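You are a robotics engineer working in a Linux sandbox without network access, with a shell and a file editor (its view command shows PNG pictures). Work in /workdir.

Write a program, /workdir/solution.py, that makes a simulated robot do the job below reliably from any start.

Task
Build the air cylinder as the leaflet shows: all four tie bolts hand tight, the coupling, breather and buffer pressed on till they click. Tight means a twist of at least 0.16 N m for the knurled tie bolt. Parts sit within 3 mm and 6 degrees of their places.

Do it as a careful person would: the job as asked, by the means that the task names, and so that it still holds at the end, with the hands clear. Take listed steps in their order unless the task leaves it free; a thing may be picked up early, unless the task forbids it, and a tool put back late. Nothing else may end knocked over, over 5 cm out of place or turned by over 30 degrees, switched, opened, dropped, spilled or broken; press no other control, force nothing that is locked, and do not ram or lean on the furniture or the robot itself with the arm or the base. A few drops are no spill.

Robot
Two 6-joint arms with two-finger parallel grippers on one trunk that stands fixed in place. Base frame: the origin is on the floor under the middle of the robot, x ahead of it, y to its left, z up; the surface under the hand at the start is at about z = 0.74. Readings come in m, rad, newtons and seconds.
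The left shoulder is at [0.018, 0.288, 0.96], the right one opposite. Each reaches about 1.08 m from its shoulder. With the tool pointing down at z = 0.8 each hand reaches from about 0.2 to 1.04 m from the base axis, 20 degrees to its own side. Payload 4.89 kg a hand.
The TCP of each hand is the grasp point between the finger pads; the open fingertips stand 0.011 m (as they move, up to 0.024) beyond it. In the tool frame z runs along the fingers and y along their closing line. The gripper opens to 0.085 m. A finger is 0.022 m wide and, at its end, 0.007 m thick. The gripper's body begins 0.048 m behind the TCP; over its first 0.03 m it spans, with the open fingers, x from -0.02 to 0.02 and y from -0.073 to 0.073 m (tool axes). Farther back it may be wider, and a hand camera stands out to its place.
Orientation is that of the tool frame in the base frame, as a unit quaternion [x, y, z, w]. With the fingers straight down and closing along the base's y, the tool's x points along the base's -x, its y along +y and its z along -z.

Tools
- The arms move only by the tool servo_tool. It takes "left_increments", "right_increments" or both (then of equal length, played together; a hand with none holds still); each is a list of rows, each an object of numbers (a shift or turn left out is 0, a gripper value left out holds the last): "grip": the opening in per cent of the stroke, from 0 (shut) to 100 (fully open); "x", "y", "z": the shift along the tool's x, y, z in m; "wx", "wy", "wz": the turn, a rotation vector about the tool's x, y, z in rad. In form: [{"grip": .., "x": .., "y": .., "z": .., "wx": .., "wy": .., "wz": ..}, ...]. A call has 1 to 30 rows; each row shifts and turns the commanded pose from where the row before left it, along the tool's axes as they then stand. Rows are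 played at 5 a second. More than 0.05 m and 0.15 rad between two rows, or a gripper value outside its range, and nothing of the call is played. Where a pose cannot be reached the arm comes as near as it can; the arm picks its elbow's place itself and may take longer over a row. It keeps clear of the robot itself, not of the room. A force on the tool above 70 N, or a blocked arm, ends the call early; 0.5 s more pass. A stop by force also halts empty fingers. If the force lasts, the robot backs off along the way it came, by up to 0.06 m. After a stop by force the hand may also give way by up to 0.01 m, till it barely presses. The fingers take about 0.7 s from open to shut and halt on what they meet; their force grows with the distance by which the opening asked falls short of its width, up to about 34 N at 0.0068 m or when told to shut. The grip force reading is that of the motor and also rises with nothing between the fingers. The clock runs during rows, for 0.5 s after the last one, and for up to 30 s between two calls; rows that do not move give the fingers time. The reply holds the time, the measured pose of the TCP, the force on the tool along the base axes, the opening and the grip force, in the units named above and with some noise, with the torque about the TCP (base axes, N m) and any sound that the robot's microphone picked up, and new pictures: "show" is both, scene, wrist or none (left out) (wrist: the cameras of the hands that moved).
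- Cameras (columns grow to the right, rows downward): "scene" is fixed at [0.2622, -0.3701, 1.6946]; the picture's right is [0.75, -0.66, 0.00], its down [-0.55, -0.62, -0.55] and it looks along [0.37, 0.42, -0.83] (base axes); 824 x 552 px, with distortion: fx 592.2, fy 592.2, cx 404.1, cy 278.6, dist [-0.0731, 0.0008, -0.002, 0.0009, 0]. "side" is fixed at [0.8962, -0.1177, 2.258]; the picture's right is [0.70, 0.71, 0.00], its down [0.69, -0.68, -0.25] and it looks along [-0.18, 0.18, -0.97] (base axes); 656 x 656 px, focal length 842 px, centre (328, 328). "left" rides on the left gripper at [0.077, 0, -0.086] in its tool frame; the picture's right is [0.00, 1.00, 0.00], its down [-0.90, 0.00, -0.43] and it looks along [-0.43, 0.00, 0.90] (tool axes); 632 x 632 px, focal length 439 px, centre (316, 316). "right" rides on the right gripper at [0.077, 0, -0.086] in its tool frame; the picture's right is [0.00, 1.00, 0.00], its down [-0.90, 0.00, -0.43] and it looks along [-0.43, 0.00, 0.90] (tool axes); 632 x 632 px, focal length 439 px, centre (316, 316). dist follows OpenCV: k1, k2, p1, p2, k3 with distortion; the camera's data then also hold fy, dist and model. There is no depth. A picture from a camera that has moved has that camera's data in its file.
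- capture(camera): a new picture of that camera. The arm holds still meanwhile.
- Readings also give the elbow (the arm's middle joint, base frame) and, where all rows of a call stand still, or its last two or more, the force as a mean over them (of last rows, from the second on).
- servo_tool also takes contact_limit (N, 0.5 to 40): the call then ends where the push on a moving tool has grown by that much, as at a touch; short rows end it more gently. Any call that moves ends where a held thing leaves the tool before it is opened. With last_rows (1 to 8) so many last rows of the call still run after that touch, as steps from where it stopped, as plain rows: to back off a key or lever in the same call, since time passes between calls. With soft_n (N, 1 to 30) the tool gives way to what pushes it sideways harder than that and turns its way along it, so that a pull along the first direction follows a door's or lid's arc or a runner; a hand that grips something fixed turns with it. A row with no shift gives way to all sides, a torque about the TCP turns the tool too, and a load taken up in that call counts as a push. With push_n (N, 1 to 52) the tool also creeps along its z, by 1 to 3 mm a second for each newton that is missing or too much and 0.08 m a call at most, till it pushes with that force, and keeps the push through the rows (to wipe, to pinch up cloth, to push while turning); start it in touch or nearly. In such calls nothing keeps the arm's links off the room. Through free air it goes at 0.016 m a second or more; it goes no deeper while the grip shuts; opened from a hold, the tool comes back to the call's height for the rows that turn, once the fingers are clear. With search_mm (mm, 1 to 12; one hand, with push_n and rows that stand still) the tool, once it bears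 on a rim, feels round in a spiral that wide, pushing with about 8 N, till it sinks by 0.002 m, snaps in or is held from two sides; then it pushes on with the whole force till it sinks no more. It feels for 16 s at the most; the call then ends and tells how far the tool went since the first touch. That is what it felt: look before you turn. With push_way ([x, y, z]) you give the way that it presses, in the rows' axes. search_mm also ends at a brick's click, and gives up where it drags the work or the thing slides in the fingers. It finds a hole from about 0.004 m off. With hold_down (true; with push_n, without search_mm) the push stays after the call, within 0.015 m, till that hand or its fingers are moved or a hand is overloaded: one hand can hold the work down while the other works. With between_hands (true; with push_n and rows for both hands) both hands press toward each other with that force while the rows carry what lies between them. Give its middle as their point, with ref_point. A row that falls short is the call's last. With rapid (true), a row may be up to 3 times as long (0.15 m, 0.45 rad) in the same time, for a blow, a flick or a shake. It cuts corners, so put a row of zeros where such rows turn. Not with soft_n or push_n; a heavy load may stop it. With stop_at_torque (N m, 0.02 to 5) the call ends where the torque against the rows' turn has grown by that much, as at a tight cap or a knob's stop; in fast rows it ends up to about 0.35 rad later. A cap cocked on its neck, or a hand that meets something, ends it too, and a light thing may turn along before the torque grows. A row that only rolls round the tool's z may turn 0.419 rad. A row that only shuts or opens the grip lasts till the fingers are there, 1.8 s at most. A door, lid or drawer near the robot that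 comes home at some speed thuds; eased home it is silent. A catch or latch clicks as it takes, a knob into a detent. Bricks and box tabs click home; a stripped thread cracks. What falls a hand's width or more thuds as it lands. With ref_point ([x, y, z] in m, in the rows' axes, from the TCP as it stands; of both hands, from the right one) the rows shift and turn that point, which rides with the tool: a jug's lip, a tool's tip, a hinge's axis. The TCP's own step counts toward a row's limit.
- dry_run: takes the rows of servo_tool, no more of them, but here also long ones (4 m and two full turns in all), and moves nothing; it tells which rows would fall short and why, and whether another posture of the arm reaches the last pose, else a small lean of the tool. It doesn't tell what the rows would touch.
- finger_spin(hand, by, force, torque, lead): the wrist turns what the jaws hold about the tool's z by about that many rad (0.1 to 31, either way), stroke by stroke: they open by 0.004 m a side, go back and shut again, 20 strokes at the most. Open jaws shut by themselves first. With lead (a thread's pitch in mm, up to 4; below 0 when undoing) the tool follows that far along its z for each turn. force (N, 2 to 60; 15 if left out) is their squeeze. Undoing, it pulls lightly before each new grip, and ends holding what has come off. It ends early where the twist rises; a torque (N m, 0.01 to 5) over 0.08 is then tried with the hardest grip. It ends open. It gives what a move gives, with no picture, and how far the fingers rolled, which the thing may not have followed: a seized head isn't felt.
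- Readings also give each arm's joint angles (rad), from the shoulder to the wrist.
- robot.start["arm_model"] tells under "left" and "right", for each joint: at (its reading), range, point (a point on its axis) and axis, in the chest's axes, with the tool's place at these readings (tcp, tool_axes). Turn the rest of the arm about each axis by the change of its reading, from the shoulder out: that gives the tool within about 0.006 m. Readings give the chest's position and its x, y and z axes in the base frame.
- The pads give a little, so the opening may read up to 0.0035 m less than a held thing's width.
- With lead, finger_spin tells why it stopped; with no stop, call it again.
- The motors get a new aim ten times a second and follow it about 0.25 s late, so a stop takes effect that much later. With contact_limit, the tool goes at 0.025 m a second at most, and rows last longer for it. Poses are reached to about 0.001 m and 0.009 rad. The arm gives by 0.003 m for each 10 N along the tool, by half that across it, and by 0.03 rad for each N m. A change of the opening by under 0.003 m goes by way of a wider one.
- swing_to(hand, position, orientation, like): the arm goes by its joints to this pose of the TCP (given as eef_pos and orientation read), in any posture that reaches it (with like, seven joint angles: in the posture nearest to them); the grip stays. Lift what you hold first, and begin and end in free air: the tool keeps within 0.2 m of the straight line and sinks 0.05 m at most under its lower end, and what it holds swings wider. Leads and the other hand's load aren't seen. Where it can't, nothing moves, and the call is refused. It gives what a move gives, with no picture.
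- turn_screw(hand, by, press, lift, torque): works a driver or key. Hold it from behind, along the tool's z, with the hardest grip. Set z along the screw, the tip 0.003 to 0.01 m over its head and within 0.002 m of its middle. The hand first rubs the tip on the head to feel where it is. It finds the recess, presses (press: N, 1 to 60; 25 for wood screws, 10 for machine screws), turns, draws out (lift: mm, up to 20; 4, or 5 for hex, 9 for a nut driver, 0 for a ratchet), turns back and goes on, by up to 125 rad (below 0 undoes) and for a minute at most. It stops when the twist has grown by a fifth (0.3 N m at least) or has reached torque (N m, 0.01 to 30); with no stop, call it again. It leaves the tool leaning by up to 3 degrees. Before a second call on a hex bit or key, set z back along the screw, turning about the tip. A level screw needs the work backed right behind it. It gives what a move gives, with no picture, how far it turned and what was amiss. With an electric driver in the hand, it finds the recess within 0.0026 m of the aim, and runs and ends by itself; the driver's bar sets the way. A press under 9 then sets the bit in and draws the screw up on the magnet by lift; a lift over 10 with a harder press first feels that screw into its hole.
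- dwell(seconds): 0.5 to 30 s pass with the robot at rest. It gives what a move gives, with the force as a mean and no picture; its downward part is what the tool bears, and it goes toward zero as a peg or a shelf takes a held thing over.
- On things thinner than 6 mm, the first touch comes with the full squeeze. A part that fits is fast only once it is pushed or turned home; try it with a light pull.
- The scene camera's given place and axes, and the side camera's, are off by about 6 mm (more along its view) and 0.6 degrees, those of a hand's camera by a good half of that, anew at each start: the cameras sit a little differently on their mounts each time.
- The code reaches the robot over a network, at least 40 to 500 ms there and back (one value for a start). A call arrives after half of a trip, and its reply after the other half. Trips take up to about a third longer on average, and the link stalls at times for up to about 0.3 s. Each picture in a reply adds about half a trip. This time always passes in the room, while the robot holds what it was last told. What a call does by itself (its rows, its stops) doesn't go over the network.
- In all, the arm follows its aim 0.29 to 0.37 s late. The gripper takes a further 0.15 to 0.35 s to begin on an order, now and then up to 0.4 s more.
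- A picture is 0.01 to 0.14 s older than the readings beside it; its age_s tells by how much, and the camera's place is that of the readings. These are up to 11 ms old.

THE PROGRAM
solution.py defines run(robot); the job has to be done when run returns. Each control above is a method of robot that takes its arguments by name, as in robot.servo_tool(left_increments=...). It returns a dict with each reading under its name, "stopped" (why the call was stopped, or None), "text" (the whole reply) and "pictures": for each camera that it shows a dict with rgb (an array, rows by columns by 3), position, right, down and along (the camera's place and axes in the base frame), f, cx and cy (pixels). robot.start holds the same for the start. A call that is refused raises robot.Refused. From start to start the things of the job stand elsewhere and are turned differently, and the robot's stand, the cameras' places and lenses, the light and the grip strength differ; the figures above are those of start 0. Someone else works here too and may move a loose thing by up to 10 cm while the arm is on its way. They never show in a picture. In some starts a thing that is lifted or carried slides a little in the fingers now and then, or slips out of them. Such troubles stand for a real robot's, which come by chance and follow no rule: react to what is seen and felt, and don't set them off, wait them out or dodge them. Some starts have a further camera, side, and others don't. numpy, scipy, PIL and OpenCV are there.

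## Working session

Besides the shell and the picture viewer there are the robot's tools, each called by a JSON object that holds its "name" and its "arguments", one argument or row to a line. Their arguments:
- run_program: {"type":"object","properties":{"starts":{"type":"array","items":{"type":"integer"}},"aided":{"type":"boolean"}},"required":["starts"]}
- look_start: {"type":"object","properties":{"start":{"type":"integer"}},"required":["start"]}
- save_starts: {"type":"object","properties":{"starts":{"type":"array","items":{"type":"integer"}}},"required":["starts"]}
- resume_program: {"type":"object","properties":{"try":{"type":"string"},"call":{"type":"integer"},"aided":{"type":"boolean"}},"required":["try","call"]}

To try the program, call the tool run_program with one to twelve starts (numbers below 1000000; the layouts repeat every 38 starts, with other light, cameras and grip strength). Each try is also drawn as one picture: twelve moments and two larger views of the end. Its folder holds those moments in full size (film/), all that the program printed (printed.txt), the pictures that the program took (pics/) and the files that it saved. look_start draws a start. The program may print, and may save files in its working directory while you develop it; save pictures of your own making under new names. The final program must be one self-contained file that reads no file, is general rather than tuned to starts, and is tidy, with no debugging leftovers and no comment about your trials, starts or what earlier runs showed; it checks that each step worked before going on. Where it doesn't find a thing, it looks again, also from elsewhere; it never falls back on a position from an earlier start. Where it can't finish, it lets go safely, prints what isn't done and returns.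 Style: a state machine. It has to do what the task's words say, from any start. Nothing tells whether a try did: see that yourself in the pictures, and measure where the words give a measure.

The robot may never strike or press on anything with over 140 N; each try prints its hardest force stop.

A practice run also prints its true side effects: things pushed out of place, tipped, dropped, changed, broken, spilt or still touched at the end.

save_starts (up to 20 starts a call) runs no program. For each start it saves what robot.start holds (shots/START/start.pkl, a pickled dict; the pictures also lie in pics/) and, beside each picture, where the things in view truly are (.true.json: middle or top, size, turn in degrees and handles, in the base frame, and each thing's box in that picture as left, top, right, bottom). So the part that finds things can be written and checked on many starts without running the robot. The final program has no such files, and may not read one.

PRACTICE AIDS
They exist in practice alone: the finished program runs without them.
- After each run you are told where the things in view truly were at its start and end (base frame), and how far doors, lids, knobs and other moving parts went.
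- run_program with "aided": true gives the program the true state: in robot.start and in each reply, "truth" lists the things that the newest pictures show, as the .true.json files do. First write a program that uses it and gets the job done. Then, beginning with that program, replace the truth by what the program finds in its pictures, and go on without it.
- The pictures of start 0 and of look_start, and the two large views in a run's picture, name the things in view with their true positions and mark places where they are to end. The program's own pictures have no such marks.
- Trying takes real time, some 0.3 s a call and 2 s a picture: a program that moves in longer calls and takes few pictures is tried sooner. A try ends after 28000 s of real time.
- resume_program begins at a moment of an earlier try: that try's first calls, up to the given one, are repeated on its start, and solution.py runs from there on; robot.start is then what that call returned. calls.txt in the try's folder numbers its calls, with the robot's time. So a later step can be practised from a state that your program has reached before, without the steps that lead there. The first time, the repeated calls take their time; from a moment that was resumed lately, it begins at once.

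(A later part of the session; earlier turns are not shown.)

{"name": "run_program", "arguments": {
  "starts": [1,3,7,16],
  "aided": true
}}

```text
start 1: the program ran to its end; ended at 316 s after 143 calls; force stops 0; side effects: none; picture: runs/016_start1/film.png
truly, at the start (base frame, m): cushion ring middle [0.769, -0.275, 0.766], turned -93.0 degrees; cylinder barrel middle [0.703, 0.402, 0.782], turned -153.0 degrees; piston middle [0.788, 0.334, 0.798], turned 154.0 degrees; stop tube middle [0.768, 0.16, 0.751], turned -148.0 degrees; return spring middle [0.713, 0.176, 0.767], turned 149.0 degrees; cylinder head middle [0.932, 0.155, 0.755], turned -175.0 degrees; rod bush middle [0.98, -0.252, 0.748], turned 82.0 degrees; knurled tie bolt middle [0.863, -0.171, 0.81], turned -87.0 degrees; knurled tie bolt middle [0.867, -0.221, 0.81], turned -87.0 degrees; knurled tie bolt middle [0.869, -0.273, 0.81], turned -87.0 degrees; knurled tie bolt middle [0.871, -0.321, 0.81], turned -87.0 degrees; inlet coupling middle [0.707, -0.016, 0.758], turned 60.0 degrees; breather middle [0.682, -0.392, 0.755], turned -68.0 degrees; rod buffer middle [0.83, 0.178, 0.748], turned -174.0 degrees; cylinder base middle [0.85, 0.0, 0.758], turned -90.0 degrees; fittings board middle [0.77, -0.25, 0.754], turned -93.0 degrees
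truly, at the end (base frame, m): cushion ring middle [0.854, 0.0, 0.775], turned -83.0 degrees; cylinder barrel middle [0.855, 0.0, 0.808], turned -176.0 degrees; piston middle [0.807, 0.236, 0.798], turned 155.0 degrees; stop tube middle [0.768, 0.16, 0.751], turned -148.0 degrees; return spring middle [0.713, 0.176, 0.767], turned 149.0 degrees; cylinder head middle [0.932, 0.155, 0.755], turned -175.0 degrees; rod bush middle [0.98, -0.252, 0.748], turned 82.0 degrees; knurled tie bolt middle [0.863, -0.171, 0.81], turned -87.0 degrees; knurled tie bolt middle [0.867, -0.221, 0.81], turned -87.0 degrees; knurled tie bolt middle [0.869, -0.273, 0.81], turned -87.0 degrees; knurled tie bolt middle [0.871, -0.321, 0.81], turned -87.0 degrees; inlet coupling middle [0.801, 0.0, 0.773], turned 54.0 degrees; breather middle [0.682, -0.392, 0.755], turned -68.0 degrees; rod buffer middle [0.83, 0.178, 0.748], turned -174.0 degrees; cylinder base middle [0.85, 0.0, 0.758], turned -90.0 degrees; leaflet middle [1.109, 0.005, 0.873], turned -96.0 degrees
Setback: the piston slipped out of the fingers
Not done: piston, tube, spring, head, bush, bolt, bolt, bolt, bolt, breather, buffer

start 3: the simulator could not run this start; take another

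start 7: the program ran to its end; ended at 1622 s after 708 calls; force stops 0; side effects: none; picture: runs/016_start7/film.png
truly, at the start (base frame, m): cushion ring middle [0.716, -0.356, 0.766], turned -93.0 degrees; cylinder barrel middle [0.95, -0.015, 0.782], turned 14.0 degrees; piston middle [0.634, 0.2, 0.798], turned 150.0 degrees; stop tube middle [0.79, 0.161, 0.751], turned 70.0 degrees; return spring middle [0.785, 0.235, 0.767], turned 94.0 degrees; cylinder head middle [0.769, 0.389, 0.755], turned 22.0 degrees; rod bush middle [0.611, -0.052, 0.748], turned 54.0 degrees; knurled tie bolt middle [0.81, -0.213, 0.81], turned -92.0 degrees; knurled tie bolt middle [0.81, -0.263, 0.81], turned -92.0 degrees; knurled tie bolt middle [0.807, -0.315, 0.81], turned -92.0 degrees; knurled tie bolt middle [0.805, -0.363, 0.81], turned -92.0 degrees; inlet coupling middle [0.692, -0.173, 0.758], turned -84.0 degrees; breather middle [0.97, -0.376, 0.755], turned -112.0 degrees; rod buffer middle [0.959, -0.271, 0.748], turned 74.0 degrees; fittings board middle [0.718, -0.331, 0.754], turned -93.0 degrees; bolt stand middle [0.808, -0.289, 0.765], turned -92.0 degrees
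truly, at the end (base frame, m): cushion ring middle [0.806, -0.003, 0.774], turned -83.0 degrees; cylinder barrel middle [0.806, -0.002, 0.808], turned 11.0 degrees; piston middle [0.807, -0.002, 0.835], turned 149.0 degrees; stop tube middle [0.807, -0.002, 0.802], turned 73.0 degrees; return spring middle [0.808, -0.002, 0.818], turned 84.0 degrees; cylinder head middle [0.806, -0.002, 0.86], turned -91.0 degrees; rod bush middle [0.807, -0.002, 0.871], turned 44.0 degrees; knurled tie bolt middle [0.837, 0.027, 0.825], turned -158.0 degrees; knurled tie bolt middle [0.776, -0.032, 0.825], turned -126.0 degrees; knurled tie bolt middle [0.836, -0.033, 0.825], turned 179.0 degrees; knurled tie bolt middle [0.777, 0.028, 0.825], turned -136.0 degrees; inlet coupling middle [0.753, -0.001, 0.773], turned -87.0 degrees; breather middle [0.775, -0.001, 0.868], turned -36.0 degrees; rod buffer middle [0.807, -0.002, 0.892], turned 85.0 degrees; fittings board middle [0.718, -0.331, 0.754], turned -93.0 degrees; bolt stand middle [0.807, -0.289, 0.765], turned -92.0 degrees
The air cylinder is built.

start 16: the program ran to its end; ended at 471 s after 211 calls; force stops 0; side effects: none; picture: runs/016_start16/film.png
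truly, at the start (base frame, m): cushion ring middle [0.666, -0.272, 0.766], turned -86.0 degrees; cylinder barrel middle [0.691, 0.239, 0.782], turned 137.0 degrees; piston middle [0.826, 0.39, 0.798], turned -134.0 degrees; stop tube middle [0.755, 0.208, 0.751], turned -4.0 degrees; return spring middle [0.627, 0.485, 0.767], turned 143.0 degrees; cylinder head middle [0.664, 0.053, 0.755], turned -26.0 degrees; rod bush middle [0.907, -0.348, 0.748], turned -97.0 degrees; knurled tie bolt middle [0.822, -0.15, 0.81], turned -95.0 degrees; knurled tie bolt middle [0.82, -0.2, 0.81], turned -95.0 degrees; knurled tie bolt middle [0.815, -0.252, 0.81], turned -95.0 degrees; knurled tie bolt middle [0.812, -0.3, 0.81], turned -95.0 degrees; inlet coupling middle [0.952, -0.24, 0.758], turned 92.0 degrees; breather middle [0.689, -0.034, 0.755], turned 19.0 degrees; rod buffer middle [0.786, -0.363, 0.748], turned 98.0 degrees; fittings board middle [0.664, -0.247, 0.754], turned -86.0 degrees; cylinder base middle [0.8, 0.05, 0.758], turned -90.0 degrees
truly, at the end (base frame, m): cushion ring middle [0.806, 0.05, 0.774], turned -77.0 degrees; cylinder barrel middle [0.807, 0.05, 0.81], turned 137.0 degrees; piston middle [0.806, 0.05, 0.835], turned -153.0 degrees; stop tube middle [0.806, 0.05, 0.802], turned 16.0 degrees; return spring middle [0.804, 0.05, 0.818], turned 118.0 degrees; cylinder head middle [0.651, 0.123, 0.755], turned -26.0 degrees; rod bush middle [0.907, -0.348, 0.748], turned -97.0 degrees; knurled tie bolt middle [0.822, -0.15, 0.81], turned -95.0 degrees; knurled tie bolt middle [0.82, -0.2, 0.81], turned -95.0 degrees; knurled tie bolt middle [0.815, -0.252, 0.81], turned -95.0 degrees; knurled tie bolt middle [0.812, -0.3, 0.81], turned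 -95.0 degrees; inlet coupling middle [0.751, 0.05, 0.773], turned 100.0 degrees; breather middle [0.689, -0.034, 0.755], turned 19.0 degrees; rod buffer middle [0.786, -0.363, 0.748], turned 98.0 degrees; fittings board middle [0.664, -0.247, 0.754], turned -86.0 degrees; bolt stand middle [0.817, -0.226, 0.765], turned -95.0 degrees
Setback: the head is not in sight
Not done: head, bush, bolt, bolt, bolt, bolt, breather, buffer
```

```bash
cd /workdir; cat > lg <<'E'
#!/bin/bash
sed -e 's/the force on the tool changed by as much as was asked.*/CONTACT/' -e 's/stopped in row \([0-9]*\) ([a-z]* hand): /r\1 /' -e "s/{'contact_limit': \([0-9]*\)}/cl\1/" -e 's/  */ /g' -e 's/\[ /[/g' -e 's/\. / /g' runs/$1/log.txt | cut -c1-${W:-210}
E
./lg 016_start1 | tail -22; echo; ./lg 016_start16 | tail -8; echo; ./lg 016_start7 | grep -v '^APPROACH\|^GRASP\|^CARRY\|^RELEASE\|search' | sed -n 1,75p
```

```text
 #107 l cl5 [704.5 401.7 818.8 -0.1 -0.1 0.2] F [-0.2 -0.2 0.3] T0.01 gap 66.4
 fit15 barrel 0.64 at [703.2 401.8 740 ] d [-0.1 -0.2 0 ] lean 0.0 ERR [0.2 -0.2 0.5] tilt 0
 #114 l {} [702.3 401.2 818.9 -0.1 0.3 -0.2] F [0.2 -0.3 0.2] T-0.02 gap 50.1
CARRY barrel #115 t=259
INSERT barrel #117 t=268
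 fit17 barrel 0.65 at [854.9 0.3 794.1] d [0.2 -0.1 -0.6] lean 0.6 ERR [0.4 0.3 -0.4] tilt 1
 fit18 barrel 0.65 at [854.9 0.3 794 ] d [0.2 -0.1 -0.7] lean 0.6 ERR [0.4 0.3 -0.5] tilt 1
 #123 l cl5 [854.3 1.2 845.8 -20.3 0.1 -0.3] F [0.8 -1.2 0.5] T-0.03 gap 50.1
RELEASE barrel #123 t=279
VERIFY barrel #125 t=283
 fit20 barrel 0.62 at [855.3 0.6 765.9] d [0.1 0.5 -0.1] lean 0.3 ERR [0.1 0.5 0.4] tilt 0
APPROACH piston #128 t=286
 fit21 piston 0.58 at [788.1 333.7 740 ] d [-0.1 -0.5 0 ] lean 0.0 ERR [0.1 -0.3 0 ] tilt 0
 plan left 5 -10.0 -20.0
GRASP piston #132 t=297
 #134 l cl5 [788.5 335 855.2 -10.3 5 -0.2] F [0.3 -0.7 0.1] T0.02 gap 28.2
 fit22 piston 0.59 at [788.2 333.8 740 ] d [0.1 0.1 0 ] lean 0.0 ERR [0.2 -0.2 0 ] tilt 0
 #141 l {} [787.4 333.9 854.6 -10.3 5 -0.1] F [0 -0.1 0.1] T-0.01 gap 12.1
CARRY piston #142 t=312
 #143 l {} [824.4 145.8 978.5 -16 5 -0.1] F [-1 1.4 0.5] T0.02 gap 0.0 heard: thud r16 the held thing left the tool; the commanded pose is now the measured one
!! TROUBLE Trouble('the piston slipped out of the fingers')
STOP piston #143 t=316

VERIFY spring #203 t=452
 fit44 spring 0.00 at [805 49.7 791 ] d [0 0 0.] lean 0.0 ERR [1 -0.3 -0.2] tilt 0
APPROACH head #206 t=456
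 fit45 head 0.01 at [665.1 55.5 740 ] d [1 2.9 0 ] lean 0.0 ERR [14.1 -67.5 0 ] tilt 0 yaw 1.3
 plan right 0 84.10992251578061 20.0
FIND head #210 t=468
!! TROUBLE Trouble('the head is not in sight')
STOP head #210 t=468

SURVEY #0 t=0
CALIBRATE #28 t=69
 cal 0.68 [804.7 -0.3 740 ] ERR [-0.3 -0.3 1 ] tilt 0
TAKE_STOCK #46 t=124
 fit0 coupling 0.52 at [691.8 -172.9 740 ] d [0.2 0.1 0 ] lean 0.0 ERR [-0.2 0.1 0 ] tilt 0
 plan right 0 20.0 20.0
 #51 r cl5 [692.2 -172.9 783.2 20.2 -0.2 -0.1] F [0.3 0.8 -0.3] T0.01 gap 30.7
 fit1 coupling 0.49 at [691.6 -172.6 740 ] d [-0.2 0.3 0 ] lean 0.0 ERR [-0.4 0.4 0 ] tilt 0
 #58 r {} [691.7 -171.9 783.8 19.9 -0 0 ] F [-0.4 -0.1 2.4] T0.02 gap 14.9
INSERT coupling #60 t=169
 fit3 coupling 0.42 at [751 0.1 783.9] d [0 -0.3 0.3] lean 0.1 ERR [0 0.1 -0.1] tilt 1
 fit4 coupling 0.42 at [751 0.1 783.9] d [-0 -0.3 0.3] lean 0.1 ERR [-0 0.1 -0 ] tilt 1
 #68 r cl5 [751.1 -0.1 804 20.4 -0 0 ] F [0.9 0.1 -1.6] T0.02 gap 14.9 r4 CONTACT
PUSH_HOME coupling #68 t=183
 #69 r {'push_n': 8} [751 0.1 802.7 20.3 -0 -0.1] F [-1.8 -1.1 6.9] T-0.03 gap 14.9
 #70 r {'push_n': 13} [751.3 0.2 799 20.3 -0 -0.1] F [-2.8 -1.6 10.3] T0.02 gap 14.9 heard: snap
VERIFY coupling #72 t=192
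 fit6 coupling 0.55 at [751.4 -0.1 755.2] d [0.5 0 0.2] lean 0.6 ERR [0.2 -0.1 0.2] tilt 0
 fit7 ring 0.69 at [716.3 -356.1 764 ] d [0.3 0.4 0 ] lean 0.0 ERR [0.3 -0.1 0.5] tilt 0
 plan right 0 10.0 20.0
 #81 r cl5 [715.4 -356.2 781.9 10 0.3 0.3] F [0.4 0.7 -0.5] T-0.00 gap 48.4
 fit8 ring 0.68 at [716.1 -356 764 ] d [-0.2 0.1 0 ] lean 0.0 ERR [0.1 -0 0.5] tilt 0
 #88 r {} [716.1 -355.7 787.2 10 -0.3 0 ] F [-0 -0 0.1] T-0.03 gap 32.1
INSERT ring #90 t=232
 fit10 ring 0.72 at [806.3 -0.3 794.5] d [0.5 -0 -0.2] lean 1.0 ERR [0.4 -0.3 0 ] tilt 1
 fit11 ring 0.72 at [806.3 -0.3 794.5] d [0.5 -0 -0.2] lean 1.1 ERR [0.4 -0.3 -0 ] tilt 1
 #96 r cl5 [804 -0.2 796.8 19.9 0.7 -0 ] F [0.3 -0.1 -0.2] T-0.03 gap 32.1
VERIFY ring #98 t=247
 fit13 ring 0.79 at [805.1 -0.6 771.7] d [0 -0.1 -0.3] lean 0.9 ERR [0.1 -0.6 -0.8] tilt 0
 fit14 barrel 0.70 at [950.3 -15.6 740 ] d [-0.1 -0.2 0 ] lean 0.0 ERR [0.3 -0.6 0.5] tilt 0
 plan right 20 20.0 20.0
 #107 r cl5 [950.1 -15.6 820.8 20.1 19.8 -0.4] F [0.8 0.1 -0.7] T0.02 gap 66.6
 fit15 barrel 0.66 at [950.3 -15 740 ] d [0 0.5 0 ] lean 0.0 ERR [0.3 -0 0.5] tilt 0
 #112 r {} [948.5 -15.5 822.5 19.9 20.2 0.1] F [-0.2 0.2 0.1] T0.01 gap 50.1
INSERT barrel #114 t=279
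 fit17 barrel 0.67 at [804.9 -0.8 794.2] d [0.3 -0.1 0 ] lean 0.0 ERR [-0.1 0.2 -0.3] tilt 0
 fit18 barrel 0.67 at [804.9 -0.8 794.2] d [0.2 -0.1 0 ] lean 0.0 ERR [-0.1 0.2 -0.3] tilt 0
 #121 r cl5 [802.7 -1.4 848.5 19.9 20.2 0.1] F [-0.1 -0.1 -0.1] T0.05 gap 50.1
VERIFY barrel #123 t=296
 fit20 barrel 0.68 at [804.6 -0.5 765.5] d [-0 -0.1 -0.5] lean 0.2 ERR [0.5 -0.4 0 ] tilt 0
 fit21 piston 0.59 at [633.8 200 740 ] d [-0.1 -0.1 0 ] lean 0.0 ERR [-0.2 -0 0 ] tilt 0
 plan left 0 -20.0 -20.0
 #132 l cl5 [633.5 199.4 854.5 -20 0.3 -0.2] F [-0.1 -1 0.6] T-0.03 gap 27.7
 fit22 piston 0.59 at [633.8 199.8 740 ] d [0 -0.2 0 ] lean 0.0 ERR [-0.2 -0.2 0 ] tilt 0
 #139 l {} [633.6 199.7 854.5 -20 0.1 0.1] F [0.3 0.2 -0 ] T-0.01 gap 11.9
INSERT piston #141 t=334
 fit24 barrel 0.56 at [804.5 -0.4 765.5] d [-0.1 -0.1 0 ] lean 0.2 ERR [0.4 -0.3 0 ] tilt 0
 fit25 piston 0.53 at [804.3 -0.6 869.9] d [-0.4 -0.2 0.5] lean 0.6 ERR [-0.6 -0.6 0.8] tilt 0
 fit26 piston 0.54 at [804.4 -0.6 869.9] d [-0.3 -0.2 0.5] lean 0.6 ERR [-0.6 -0.6 0.8] tilt 0
 #148 l cl5 [804.8 0.9 891.6 -20 1 0.3] F [-0.5 -0.6 1.7] T-0.00 gap 11.9
VERIFY piston #150 t=354
 fit28 piston 0.74 at [805.3 0.1 776.4] d [0.6 0.4 -0.6] lean 0.2 ERR [-0.6 -0.9 -0.6] tilt 0
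 fit29 tube 0.68 at [790.3 160.5 740 ] d [0.1 -0.4 0 ] lean 0.0 ERR [0.3 -0.5 0 ] tilt 0
 plan left 0 0.0 0.0
 #159 l cl5 [792.2 161.1 774.6 0.2 0.3 0.1] F [0.1 0.5 -0.1] T-0.00 gap 34.1
 fit30 tube 0.58 at [790.3 160.4 740 ] d [0 -0 0.] lean 0.0 ERR [0.3 -0.6 0 ] tilt 0
 #166 l {} [790.2 159.4 773.3 0.2 0.2 0.2] F [-0.1 -0.1 0.2] T0.02 gap 18.8
INSERT tube #168 t=393
 fit32 piston 0.85 at [805.4 0.1 776.4] d [0.1 -0.1 0 ] lean 0.2 ERR [-0.6 -0.9 -0.6] tilt 0
 fit33 tube 0.65 at [804.8 0.3 909.5] d [-0 -0.5 0.3] lean 1.2 ERR [-0.5 -0.7 0.5] tilt 0
 fit34 tube 0.66 at [804.8 0.3 909.6] d [-0 -0.5 0.4] lean 1.6 ERR [-0.5 -0.7 0.6] tilt 0
 #176 l cl5 [806.8 0 875.8 -0.3 -0.7 0.5] F [-0.6 0 0.9] T0.01 gap 18.8
VERIFY tube #178 t=414
 fit36 tube 0.00 at [804.8 -0.2 791 ] d [0 0 0.] lean 0.0 ERR [-1.2 -0.2 0 ] tilt 0
 fit37 spring 0.36 at [784.4 235 740 ] d [0.2 0.2 0 ] lean 0.0 ERR [-0.6 -0 -0.2] tilt 0
 plan left 0 -10.0 -20.0
 #187 l cl5 [785.3 234.6 805 -10.4 0.1 0.1] F [0.3 -0.6 -0.2] T0.01 gap 46.1
 fit38 spring 0.29 at [784.6 234.5 740 ] d [0.2 -0.5 0 ] lean 0.0 ERR [-0.4 -0.5 -0.2] tilt 0
 #194 l {} [784.2 234.5 804.3 -9.9 0 -0.3] F [-0 0 0.2] T-0.02 gap 28.8
INSERT spring #196 t=453
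 fit40 piston 0.71 at [805.5 0.1 776.4] d [0.1 0 0 ] lean 0.2 ERR [-0.4 -0.9 -0.6] tilt 0
 fit41 spring 0.22 at [806.7 -0.4 911 ] d [1.2 -0.6 -0.4] lean 1.4 ERR [0.2 -0 -0.3] tilt 0
 fit42 spring 0.24 at [806.2 -0.3 912.8] d [0.7 -0.5 1.4] lean 0.8 ERR [0.6 -0.2 1.6] tilt 0
 #204 l cl5 [807.8 1.2 875.9 -19.7 -1.4 -0.5] F [0.6 -0.3 -0.5] T-0.02 gap 28.8
VERIFY spring #206 t=476
```

```bash
cd /workdir; ls; ls runs | tail -8; ls -la runs/016_start3 2>/dev/null; wc -l src/*.py dev/wrap.py; cat mk lg; cat dev/wrap.py
```

```text
__pycache__
dev
lg
main.py
mk
pics
runs
shots
solution.py
src
start0
tmp
014_start3
014_start7
014_start9
015_start2
016_start1
016_start16
016_start3
016_start7
total 32888
drwxr-xr-x  4 agent agent     4096 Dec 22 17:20 .
drwxr-xr-x 30 agent agent     4096 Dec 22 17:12 ..
drwxr-xr-x  2 agent agent    20480 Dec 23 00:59 .link
-rw-r--r--  1 agent agent     6364 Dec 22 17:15 job_113.pkl
-rw-r--r--  1 agent agent     6371 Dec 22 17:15 job_131.pkl
-rw-r--r--  1 agent agent     6375 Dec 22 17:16 job_143.pkl
-rw-r--r--  1 agent agent     6385 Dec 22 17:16 job_156.pkl
-rw-r--r--  1 agent agent     6386 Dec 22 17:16 job_169.pkl
-rw-r--r--  1 agent agent     6396 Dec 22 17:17 job_179.pkl
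-rw-r--r--  1 agent agent     6397 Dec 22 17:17 job_195.pkl
-rw-r--r--  1 agent agent     6407 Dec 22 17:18 job_208.pkl
-rw-r--r--  1 agent agent     6405 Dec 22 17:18 job_223.pkl
-rw-r--r--  1 agent agent     6412 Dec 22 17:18 job_239.pkl
-rw-r--r--  1 agent agent     6416 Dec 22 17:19 job_252.pkl
-rw-r--r--  1 agent agent     6426 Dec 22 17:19 job_262.pkl
-rw-r--r--  1 agent agent     6424 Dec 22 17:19 job_275.pkl
-rw-r--r--  1 agent agent     6431 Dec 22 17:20 job_293.pkl
-rw-r--r--  1 agent agent     5972 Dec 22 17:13 job_42.pkl
-rw-r--r--  1 agent agent     6343 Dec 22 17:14 job_57.pkl
-rw-r--r--  1 agent agent     6357 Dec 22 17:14 job_72.pkl
-rw-r--r--  1 agent agent     6355 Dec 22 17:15 job_85.pkl
-rw-r--r--  1 agent agent     6363 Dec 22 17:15 job_98.pkl
-rw-r--r--  1 agent agent 21776594 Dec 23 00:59 log.txt
drwxr-xr-x  2 agent agent     4096 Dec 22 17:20 pics
-rw-r--r--  1 agent agent 11627343 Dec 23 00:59 printed.txt
-rw-r--r--  1 agent agent    66412 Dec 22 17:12 solution.py
   74 src/a_geometry.py
  189 src/b_models.py
  326 src/c_vision.py
  125 src/d_arm.py
  243 src/e_bench.py
  326 src/f_job.py
   83 dev/wrap.py
 1366 total
#!/bin/bash
# mk [run_dir call] : build the development solution.py
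cd /workdir; cat src/*.py > main.py; cat main.py dev/wrap.py $HOOK > solution.py
if [ -n "$1" ]; then echo "RESUME=($2,'$(base64 -w0 runs/$1/job_$2.pkl)')" >> solution.py; else echo "RESUME=None" >> solution.py; fi
python -m py_compile solution.py; date
#!/bin/bash
sed -e 's/the force on the tool changed by as much as was asked.*/CONTACT/' -e 's/stopped in row \([0-9]*\) ([a-z]* hand): /r\1 /' -e "s/{'contact_limit': \([0-9]*\)}/cl\1/" -e 's/  */ /g' -e 's/\[ /[/g' -e 's/\. / /g' runs/$1/log.txt | cut -c1-${W:-210}


# ======== development harness ========
import pickle,traceback,time as _time
np.set_printoptions(suppress=True,precision=1,linewidth=220)
_LOG=open('log.txt','w',buffering=1); _S=dict(n=0,t=0,truth=[],quiet=0,state=''); _REC=dict(views={},fits=[])
def _log(*a): print(*a,file=_LOG)
_servo=Arm.servo
def servo(self,rows,**k):
    _S['n']+=1; r=_servo(self,rows,**k); _S['t']=r['t']
    if k.get('show'): _S['truth']=r.get('truth') or []
    ex=[x[:110] for x in r['text'].split('\n') if not x.startswith(('left_','right_','chest','t:','picture')) and 'allow a turn' not in x and '.png' not in x]
    if ex or set(k)-{'show'} or rows[0].get('grip')==0:
        _log(f"   #{_S['n']} {self.side[0]}",{a:b for a,b in k.items() if a!='push_way'},self.pose,'F',self.force,f'T{self.twist:.2f} gap {self.gap:.1f}',*ex)
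    return r
Arm.servo=servo
_vi=View.__init__
def vi(self,p,arm,arms):
    _vi(self,p,arm,arms); self.n=_S['n']; self.truth=_S['truth']
    _REC['views'][self.n]=dict(side=arm.side,tool=self.tool,mount=arm.mount,hands=[(a.frame,a.gap) for a in arms],truth=self.truth,state=_S['state'])
View.__init__=vi
def _err(thing,views):
    c=thing.corners; c=(c.min(0)+c.max(0))/2
    T=[t for v in views[::-1] for t in v.truth if t['name'].split()[-1]==thing.kind]
    if not T: return ''
    t=min(T,key=lambda t:norm(np.array(t['centre'])*1000-c)); return f"ERR {c-np.array(t['centre'])*1000} tilt {t['tilt']}"+(f" yaw {wrap(bearing(thing.frame[:3,0])-t['yaw']-90):.1f}" if thing.kind=='head' else '')
_fit=fit
def fit(thing,views,others,spread,*a,**k):
    f0=thing.frame; s=_fit(thing,views,others,spread,*a,**k)
    if not _S['quiet']:
        _REC['fits'].append(dict(kind=thing.kind,f0=f0,f1=thing.frame,spread=spread,axes=a,score=s,views=[v.n for v in views],others=[(o.kind,o.frame) for o in others if o is not thing],state=_S['state']))
        if thing.kind!='base' or s<0.45 or norm((thing.frame-f0)[:3,3])>0.6: _log(f"   fit{len(_REC['fits'])-1} {thing.kind} {s:.2f} at {thing.foot} d {(thing.frame-f0)[:3,3]} lean {lean(thing.frame):.1f}",_err(thing,views))
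    return s
def _quiet(f,show=None):
    def g(*a,**k):
        _S['quiet']+=1
        try: r=f(*a,**k)
        finally: _S['quiet']-=1
        if show: show(r,*a,**k)
        return r
    return g
calibrate=_quiet(calibrate,lambda r,b,v,o:_log(f'   cal {r:.2f}',b.foot,_err(b,v)))
Bench.search=_quiet(Bench.search,lambda r,b,kind,v,*a,**k:_log('   search',kind,*a[:1],*[f'{s:.2f} {t.foot} {_err(t,v)};' for s,t in r[:4 if kind=='bolt' else 2]]))
_STATES=[n for n,f in vars(Job).items() if callable(f) and f.__code__.co_argcount==1 and n not in('run',) and not n.startswith('_')]
def _state(name):
    f=getattr(Job,name)
    def g(self):
        _S['state']=name; kind=self.step.kind if self.step else ''
        if name!='choose': _log(f"{name.upper()} {kind} #{_S['n']} t={_S['t']:.0f}")
        if name in('choose','run_down','tighten','find','recover','insert'):
            rb=self.robot; V=self.views; self.views=[]; self.robot=None
            for a in self.bench.arms: a.robot=None
            _dump(self,f"job_{_S['n']}.pkl",name); self.robot=rb; self.views=V
            for a in self.bench.arms: a.robot=rb
        try: r=f(self)
        except Exception as e: _log('!! TROUBLE',repr(e)); raise
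        if name=='approach' and self.plan: p=self.plan; _log('   plan',p.arm.side,p.grip.tilt,p.pick_azimuth,p.place_azimuth)
        return r
    g.__name__=name; setattr(Job,name,g)
_CL={c.__name__:c for c in(Job,Bench,Arm,Thing,Step,Grip,Transfer)}
class _P(pickle.Pickler):
    def persistent_id(s,o):
        if isinstance(o,type) and o.__name__ in _CL: return o.__name__
        if isinstance(o,list): return next(('S'+k for k,v in SHAPES.items() if v is o),None)
        if isinstance(o,Step) and o in STEPS: return 'T%d'%STEPS.index(o)
class _U(pickle.Unpickler):
    def persistent_load(s,i): return _CL.get(i) or (SHAPES[i[1:]] if i[0]=='S' else STEPS[int(i[1:])])
def _dump(job,f,name):
    with open(f,'wb') as o: _P(o).dump((job,name))
for _n in _STATES: _state(_n)
def run(robot):
    try:
        job=Job(robot)
        if RESUME:
            import io,base64
            old,name=_U(io.BytesIO(base64.b64decode(RESUME[1]))).load(); vars(job).update(vars(old)); job.robot=robot; _S['n']=RESUME[0]
            for a in job.bench.arms: a.robot=robot
            def first(): del job.survey; return getattr(job,name)
            job.survey=first
        if 'HOOK' in globals(): HOOK(job)
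        job.run()
    except Exception: _log(traceback.format_exc()); raise
    finally: pickle.dump(_REC,open('rec.pkl','wb'))
```

```bash
cd /workdir; cat src/a_geometry.py src/b_models.py
```

```text
"""Builds the air cylinder with two arms and their hand cameras.

Lengths are in mm and angles in degrees. A frame is a 4 x 4 matrix. A hand's pose is
(x, y, z, azimuth, tilt, roll): with all angles zero the fingers point down and the camera
is on the robot's side; tilt turns about the closing line and takes the camera under the hand.
"""
import itertools
from dataclasses import dataclass

import cv2
import numpy as np
from numpy.linalg import inv, norm
from scipy.optimize import least_squares
from scipy.spatial import ConvexHull
from scipy.spatial.transform import Rotation

TABLE = 740.0
UP = np.array([0.0, 0.0, 1.0])
FINGERS_DOWN = np.diag([-1.0, 1.0, -1.0])
STROKE = 85.0


class Trouble(Exception):
    """A step did not work out."""


# ---------------------------------------------------------------- frames

def frame(at=(0, 0, 0), turn=(0, 0, 0)):
    """A frame from a place and either a rotation vector or a rotation matrix."""
    result = np.eye(4)
    result[:3, :3] = turn if np.ndim(turn) == 2 else Rotation.from_rotvec(turn, degrees=True).as_matrix()
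    result[:3, 3] = at
    return result


def apply(transform, points):
    return np.asarray(points, float) @ transform[:3, :3].T + transform[:3, 3]


def wrap(angle):
    return (angle + 180.0) % 360.0 - 180.0


def bearing(vector):
    return np.degrees(np.arctan2(vector[..., 1], vector[..., 0]))


def lean(transform):
    """The angle between a frame's z axis and the vertical."""
    return np.degrees(np.arccos(np.clip(transform[2, 2], -1, 1)))


def tool_frame(poses):
    """The frame of a hand's pose, or the frames of an array of poses."""
    poses = np.asarray(poses, float)
    turns = Rotation.from_euler('ZYX', poses.reshape(-1, 6)[:, 3:] * (1, -1, 1), degrees=True)
    frames = np.zeros((*poses.shape[:-1], 4, 4))
    frames[..., :3, :3] = (turns.as_matrix() @ FINGERS_DOWN).reshape(*poses.shape[:-1], 3, 3)
    frames[..., :3, 3] = poses[..., :3]
    frames[..., 3, 3] = 1
    return frames


def tool_pose(transform, near_azimuth):
    """The hand's pose for a frame, with the azimuth nearest to the given one."""
    azimuth, pitch, roll = Rotation.from_matrix(transform[:3, :3] @ FINGERS_DOWN).as_euler('ZYX', degrees=True)
    return np.array([*transform[:3, 3], near_azimuth + wrap(azimuth - near_azimuth), -pitch, roll])


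def raised(pose, height):
    return pose + np.array([0, 0, height, 0, 0, 0])


# ---------------------------------------------------------------- shapes and colours

# Ranges of hue, saturation and brightness, with the table top as white.
PAINTS = {
    'any': ((0, 360), (0, 1), (0, 9)),
    'black': ((0, 360), (0, 0.4), (0, 0.28)),
    'slate': ((0, 360), (0, 0.2), (0.2, 0.5)),
    'steel': ((0, 360), (0, 0.12), (0.45, 0.85)),
    'polished': ((0, 360), (0, 0.38), (0.3, 0.8)),
    'bright': ((0, 360), (0, 0.14), (0.55, 9)),
    'table': ((0, 360), (0, 0.14), (0.76, 9)),
    'coil': ((340, 380), (0.11, 1), (0.2, 9)),
    'red': ((352, 368), (0.5, 1), (0.15, 9)),
    'orange': ((15, 25), (0.75, 1), (0.4, 9)),
    'bronze': ((23, 33), (0.61, 1), (0.25, 9)),
    'wood': ((27, 36), (0.35, 0.57), (0.3, 9)),
    'brass': ((38, 49), (0.55, 1), (0.25, 9)),
    'green': ((118, 142), (0.4, 1), (0.2, 9)),
    'glass': ((185, 212), (0.16, 0.5), (0.3, 9)),
    'blue': ((225, 238), (0.62, 1), (0.2, 9)),
}


class Solid:
    """A convex prism from z0 to z1 whose section is a circle or a rectangle with rounded corners."""

    SIDES = 24

    def __init__(self, paint, z0, z1, half, corner=None, at=(0, 0), taper=0.0, bevel=0.4, turn=(0, 0, 0)):
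        self.paint = paint
        half = np.broadcast_to(half, 2)
        corner = half.min() if corner is None else corner
        bevel = min(bevel, (z1 - z0) / 3, corner / 2)
        angles = (np.arange(self.SIDES) + 0.5) * 2 * np.pi / self.SIDES
        ways = np.column_stack([np.cos(angles), np.sin(angles)]) / np.cos(np.pi / self.SIDES)

        def rim(z, inset):
            flat = at + np.sign(ways) * (half - corner) + ways * (corner - inset)
            return apply(frame(turn=turn), np.column_stack([flat, np.full(self.SIDES, z)]))

        self.corners = np.vstack([rim(z0, bevel), rim(z0 + bevel, 0), rim(z1 - bevel, taper), rim(z1, taper + bevel)])
        self.planes = np.unique(ConvexHull(np.vstack([rim(z0, 0), rim(z1, taper)])).equations.round(5), axis=0)
        self.middle = self.corners.mean(axis=0)
        self.radius = norm(self.corners - self.middle, axis=1).max()

        spacing = 5 if self.radius < 70 else 10
        lines = [np.linspace(a, b, int((b - a) / spacing) + 2) for a, b in zip((*-half, z0), (*half, z1))]
        grid = np.array(np.meshgrid(*lines)).reshape(3, -1).T
        grid = grid[(np.abs(grid[:, :2]) == half).any(axis=1) | (grid[:, 2] == z1)]
        core = grid[:, :2].clip(corner - half, half - corner)
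        bulge = grid[:, :2] - core
        grid[:, :2] = at + core + bulge * corner / np.maximum(norm(bulge, axis=1, keepdims=True), corner)
        self.skin = apply(frame(turn=turn), grid)

    def hit(self, origin, rays):
        """The distance along each unit ray at which it enters the solid; infinite for a miss."""
        distance = np.full(len(rays), np.inf)
        offset = self.middle - origin
        near = offset @ offset - (rays @ offset) ** 2 < self.radius ** 2
        if near.any():
            slope = rays[near] @ self.planes[:, :3].T + 1e-12
            cut = -(self.planes[:, :3] @ origin + self.planes[:, 3]) / slope
            enter = np.where(slope < 0, cut, -np.inf).max(axis=1)
            leave = np.where(slope > 0, cut, np.inf).min(axis=1)
            distance[near] = np.where((enter > 0) & (enter < leave), enter, np.inf)
        return distance


def mark(paint, z, half, **options):
    """A hole or a printed patch on a face."""
    return Solid(paint, z, z + 0.05, half, **options)


BOLT_HOLES = ((30, 30), (-30, -30), (30, -30), (-30, 30))
PORT, VENT = (-54, 0), (-31, 0)
LEANING = (0, -60, 0)

# Each shape stands on z = 0. Its first solid is the one that is searched for.
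SHAPES = {
    'base': [Solid('slate', 2, 10, (65, 75), 8, at=(-5, 0)),
             Solid('bright', 10, 26, 40, 6),
             Solid('bright', 10, 26, (14, 12), 3, at=(-52, 0)),
             mark('bright', 10.1, (4.6, 20.05), corner=0.1, at=(-58, 40)),
             Solid('bright', 26, 32, 21.7),
             Solid('bright', 32, 36, 4.5)],
    'ring': [Solid('orange', 0, 5, 16), mark('any', 5, 5)],
    'coupling': [Solid('green', 31.5, 36, 6.9), Solid('steel', 18, 31.5, 7.4), Solid('brass', 10, 18, 8.7),
                 Solid('brass', 0, 10, 3.8), mark('any', 36, 3.3)],
    'barrel': [Solid('glass', 0, 85, 25)],
    'piston': [Solid('steel', 9.5, 14, 21.6), Solid('black', 4.5, 9.5, 21.7), Solid('steel', 0, 4.5, 21.6),
               Solid('steel', 14, 116, 5.9, bevel=1)],
    'tube': [Solid('red', 0, 22, 9.3), mark('any', 22, 6.4)],
    'spring': [Solid('coil', 0, 53.5, 14.6, bevel=1)],
    'head': [Solid('blue', 6, 18, 40, 6), Solid('blue', 18, 30, 19), Solid('blue', 0, 6, 21.7),
             mark('any', 30, 9.5), mark('any', 18, 4.5, at=VENT), *(mark('any', 18, 4, at=at) for at in BOLT_HOLES)],
    'bush': [Solid('bronze', 12, 17, 12.5), Solid('bronze', 0, 12, 8.7), mark('any', 17, 6.4)],
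    'bolt': [Solid('brass', 114, 128, 11), Solid('brass', 102, 114, 6.4), Solid('polished', 0, 102, 2.8)],
    'breather': [Solid('bronze', 16, 23, 7.4), Solid('bronze', 23, 31, 7.4, taper=2.6),
                 Solid('brass', 10, 16, 8.7), Solid('brass', 0, 10, 3.8)],
    'buffer': [Solid('black', 0, 16, 11, bevel=1)],
    'board': [Solid('wood', 0, 18, (30, 120), 3)],
    'stand': [Solid('wood', 0, 50, (35, 100), 3)],
    'leaflet': [mark('blue', 0.2, 21.3, corner=3, at=(53, -151.5), turn=LEANING),
                mark('slate', 0.1, (34.3, 39.5), corner=4, at=(50.5, -151.5), turn=LEANING),
                Solid('any', -4, 0, (152.5, 211), 0.5, at=(152.5, 0), turn=LEANING),
                Solid('any', 0, 3, (95, 211), 0.5, at=(98, 0))],
}


class Thing:
    """A shape at a place."""

    def __init__(self, kind, place, solids=None):
        self.kind, self.frame = kind, place
        self.solids = solids or SHAPES[kind]

    @property
    def foot(self):
        return self.frame[:3, 3]

    @property
    def middle(self):
        return apply(self.frame, self.solids[0].middle)

    @property
    def corners(self):
        return apply(self.frame, np.vstack([solid.corners for solid in self.solids]))

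    @property
    def skin(self):
        return apply(self.frame, np.vstack([solid.skin for solid in self.solids]))


def fingertip(gap):
    """How far the fingertips stand beyond the TCP."""
    return float(np.interp(gap, (0, 21, 35, 51, 70, 85), (24, 24.1, 23.2, 20.8, 16, 11)))


def hand_boxes(gap):
    """The hand as boxes in the tool frame: their low and high corners."""
    side, tip = gap / 2, fingertip(gap)
    finger = [((-11, side, tip - 38), (11, side + 7.5, tip)),
              ((-8, side + 7, tip - 40), (8, side + 13.5, tip - 6)),
              ((-15, side, tip - 50), (15, side + 18, tip - 36)),
              ((-20, side, tip - 66), (20, side + 27, tip - 44)),
              ((-20, 0, -102), (20, max(65, side + 33), tip - 58))]
    mirrored = [((low[0], -high[1], low[2]), (high[0], -low[1], high[2])) for low, high in finger]
    body = [((-57, -40, -125), (40, 40, -80)), ((30, -22, -120), (102, 22, -78)), ((-60, -60, -300), (60, 60, -125))]
    return np.array(finger + mirrored + body, float)


def hand_thing(tool, gap):
    solids = [Solid('black', low[2], high[2], (high - low)[:2] / 2, 0.1, at=(high + low)[:2] / 2)
              for low, high in hand_boxes(gap)]
    return Thing('hand', tool, solids)


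# ---------------------------------------------------------------- the leaflet's steps

@dataclass(frozen=True)
class Step:
    """Fitting one part. Heights on the cylinder count from the table."""

    kind: str
    width: float            # between the fingers
    hold: float             # height of the fingertips over the part's foot
    seat: float             # height of the part's foot in its place
    gates: tuple            # the heights at which it has to find a hole or a pin, each with whose that is
    at: tuple = (0, 0)
    floor: float = 0.0      # the fingertips stay above this height
    clicks: bool = False


OVER_ROD = (153, 'piston')
STEPS = (
    Step('coupling', 14.8, 19, 15, ((26, 'base'),), PORT, clicks=True),
    Step('ring', 32, -0.7, 32, ((36, 'base'),), floor=32.5),
    Step('barrel', 50, 58, 26, ((35, 'base'),)),
    Step('piston', 11.8, 90, 37, ((111, 'barrel'),)),
    Step('tube', 18.6, 10, 51, (OVER_ROD,), floor=112.5),
    Step('spring', 30, 41, 51, (OVER_ROD,), floor=112.5),
    Step('head', 38, 19.5, 105, (OVER_ROD, (111, 'barrel'))),
    Step('bush', 25, 11, 123, (OVER_ROD,), floor=135.7),
    *(Step('bolt', 22, 115, 25, ((123, 'head'), (26, 'base')), at) for at in BOLT_HOLES),
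    Step('breather', 14.8, 17, 112, ((123, 'head'),), VENT, floor=135.7, clicks=True),
    Step('buffer', 22, 6, 144, (OVER_ROD,), clicks=True),
)
```

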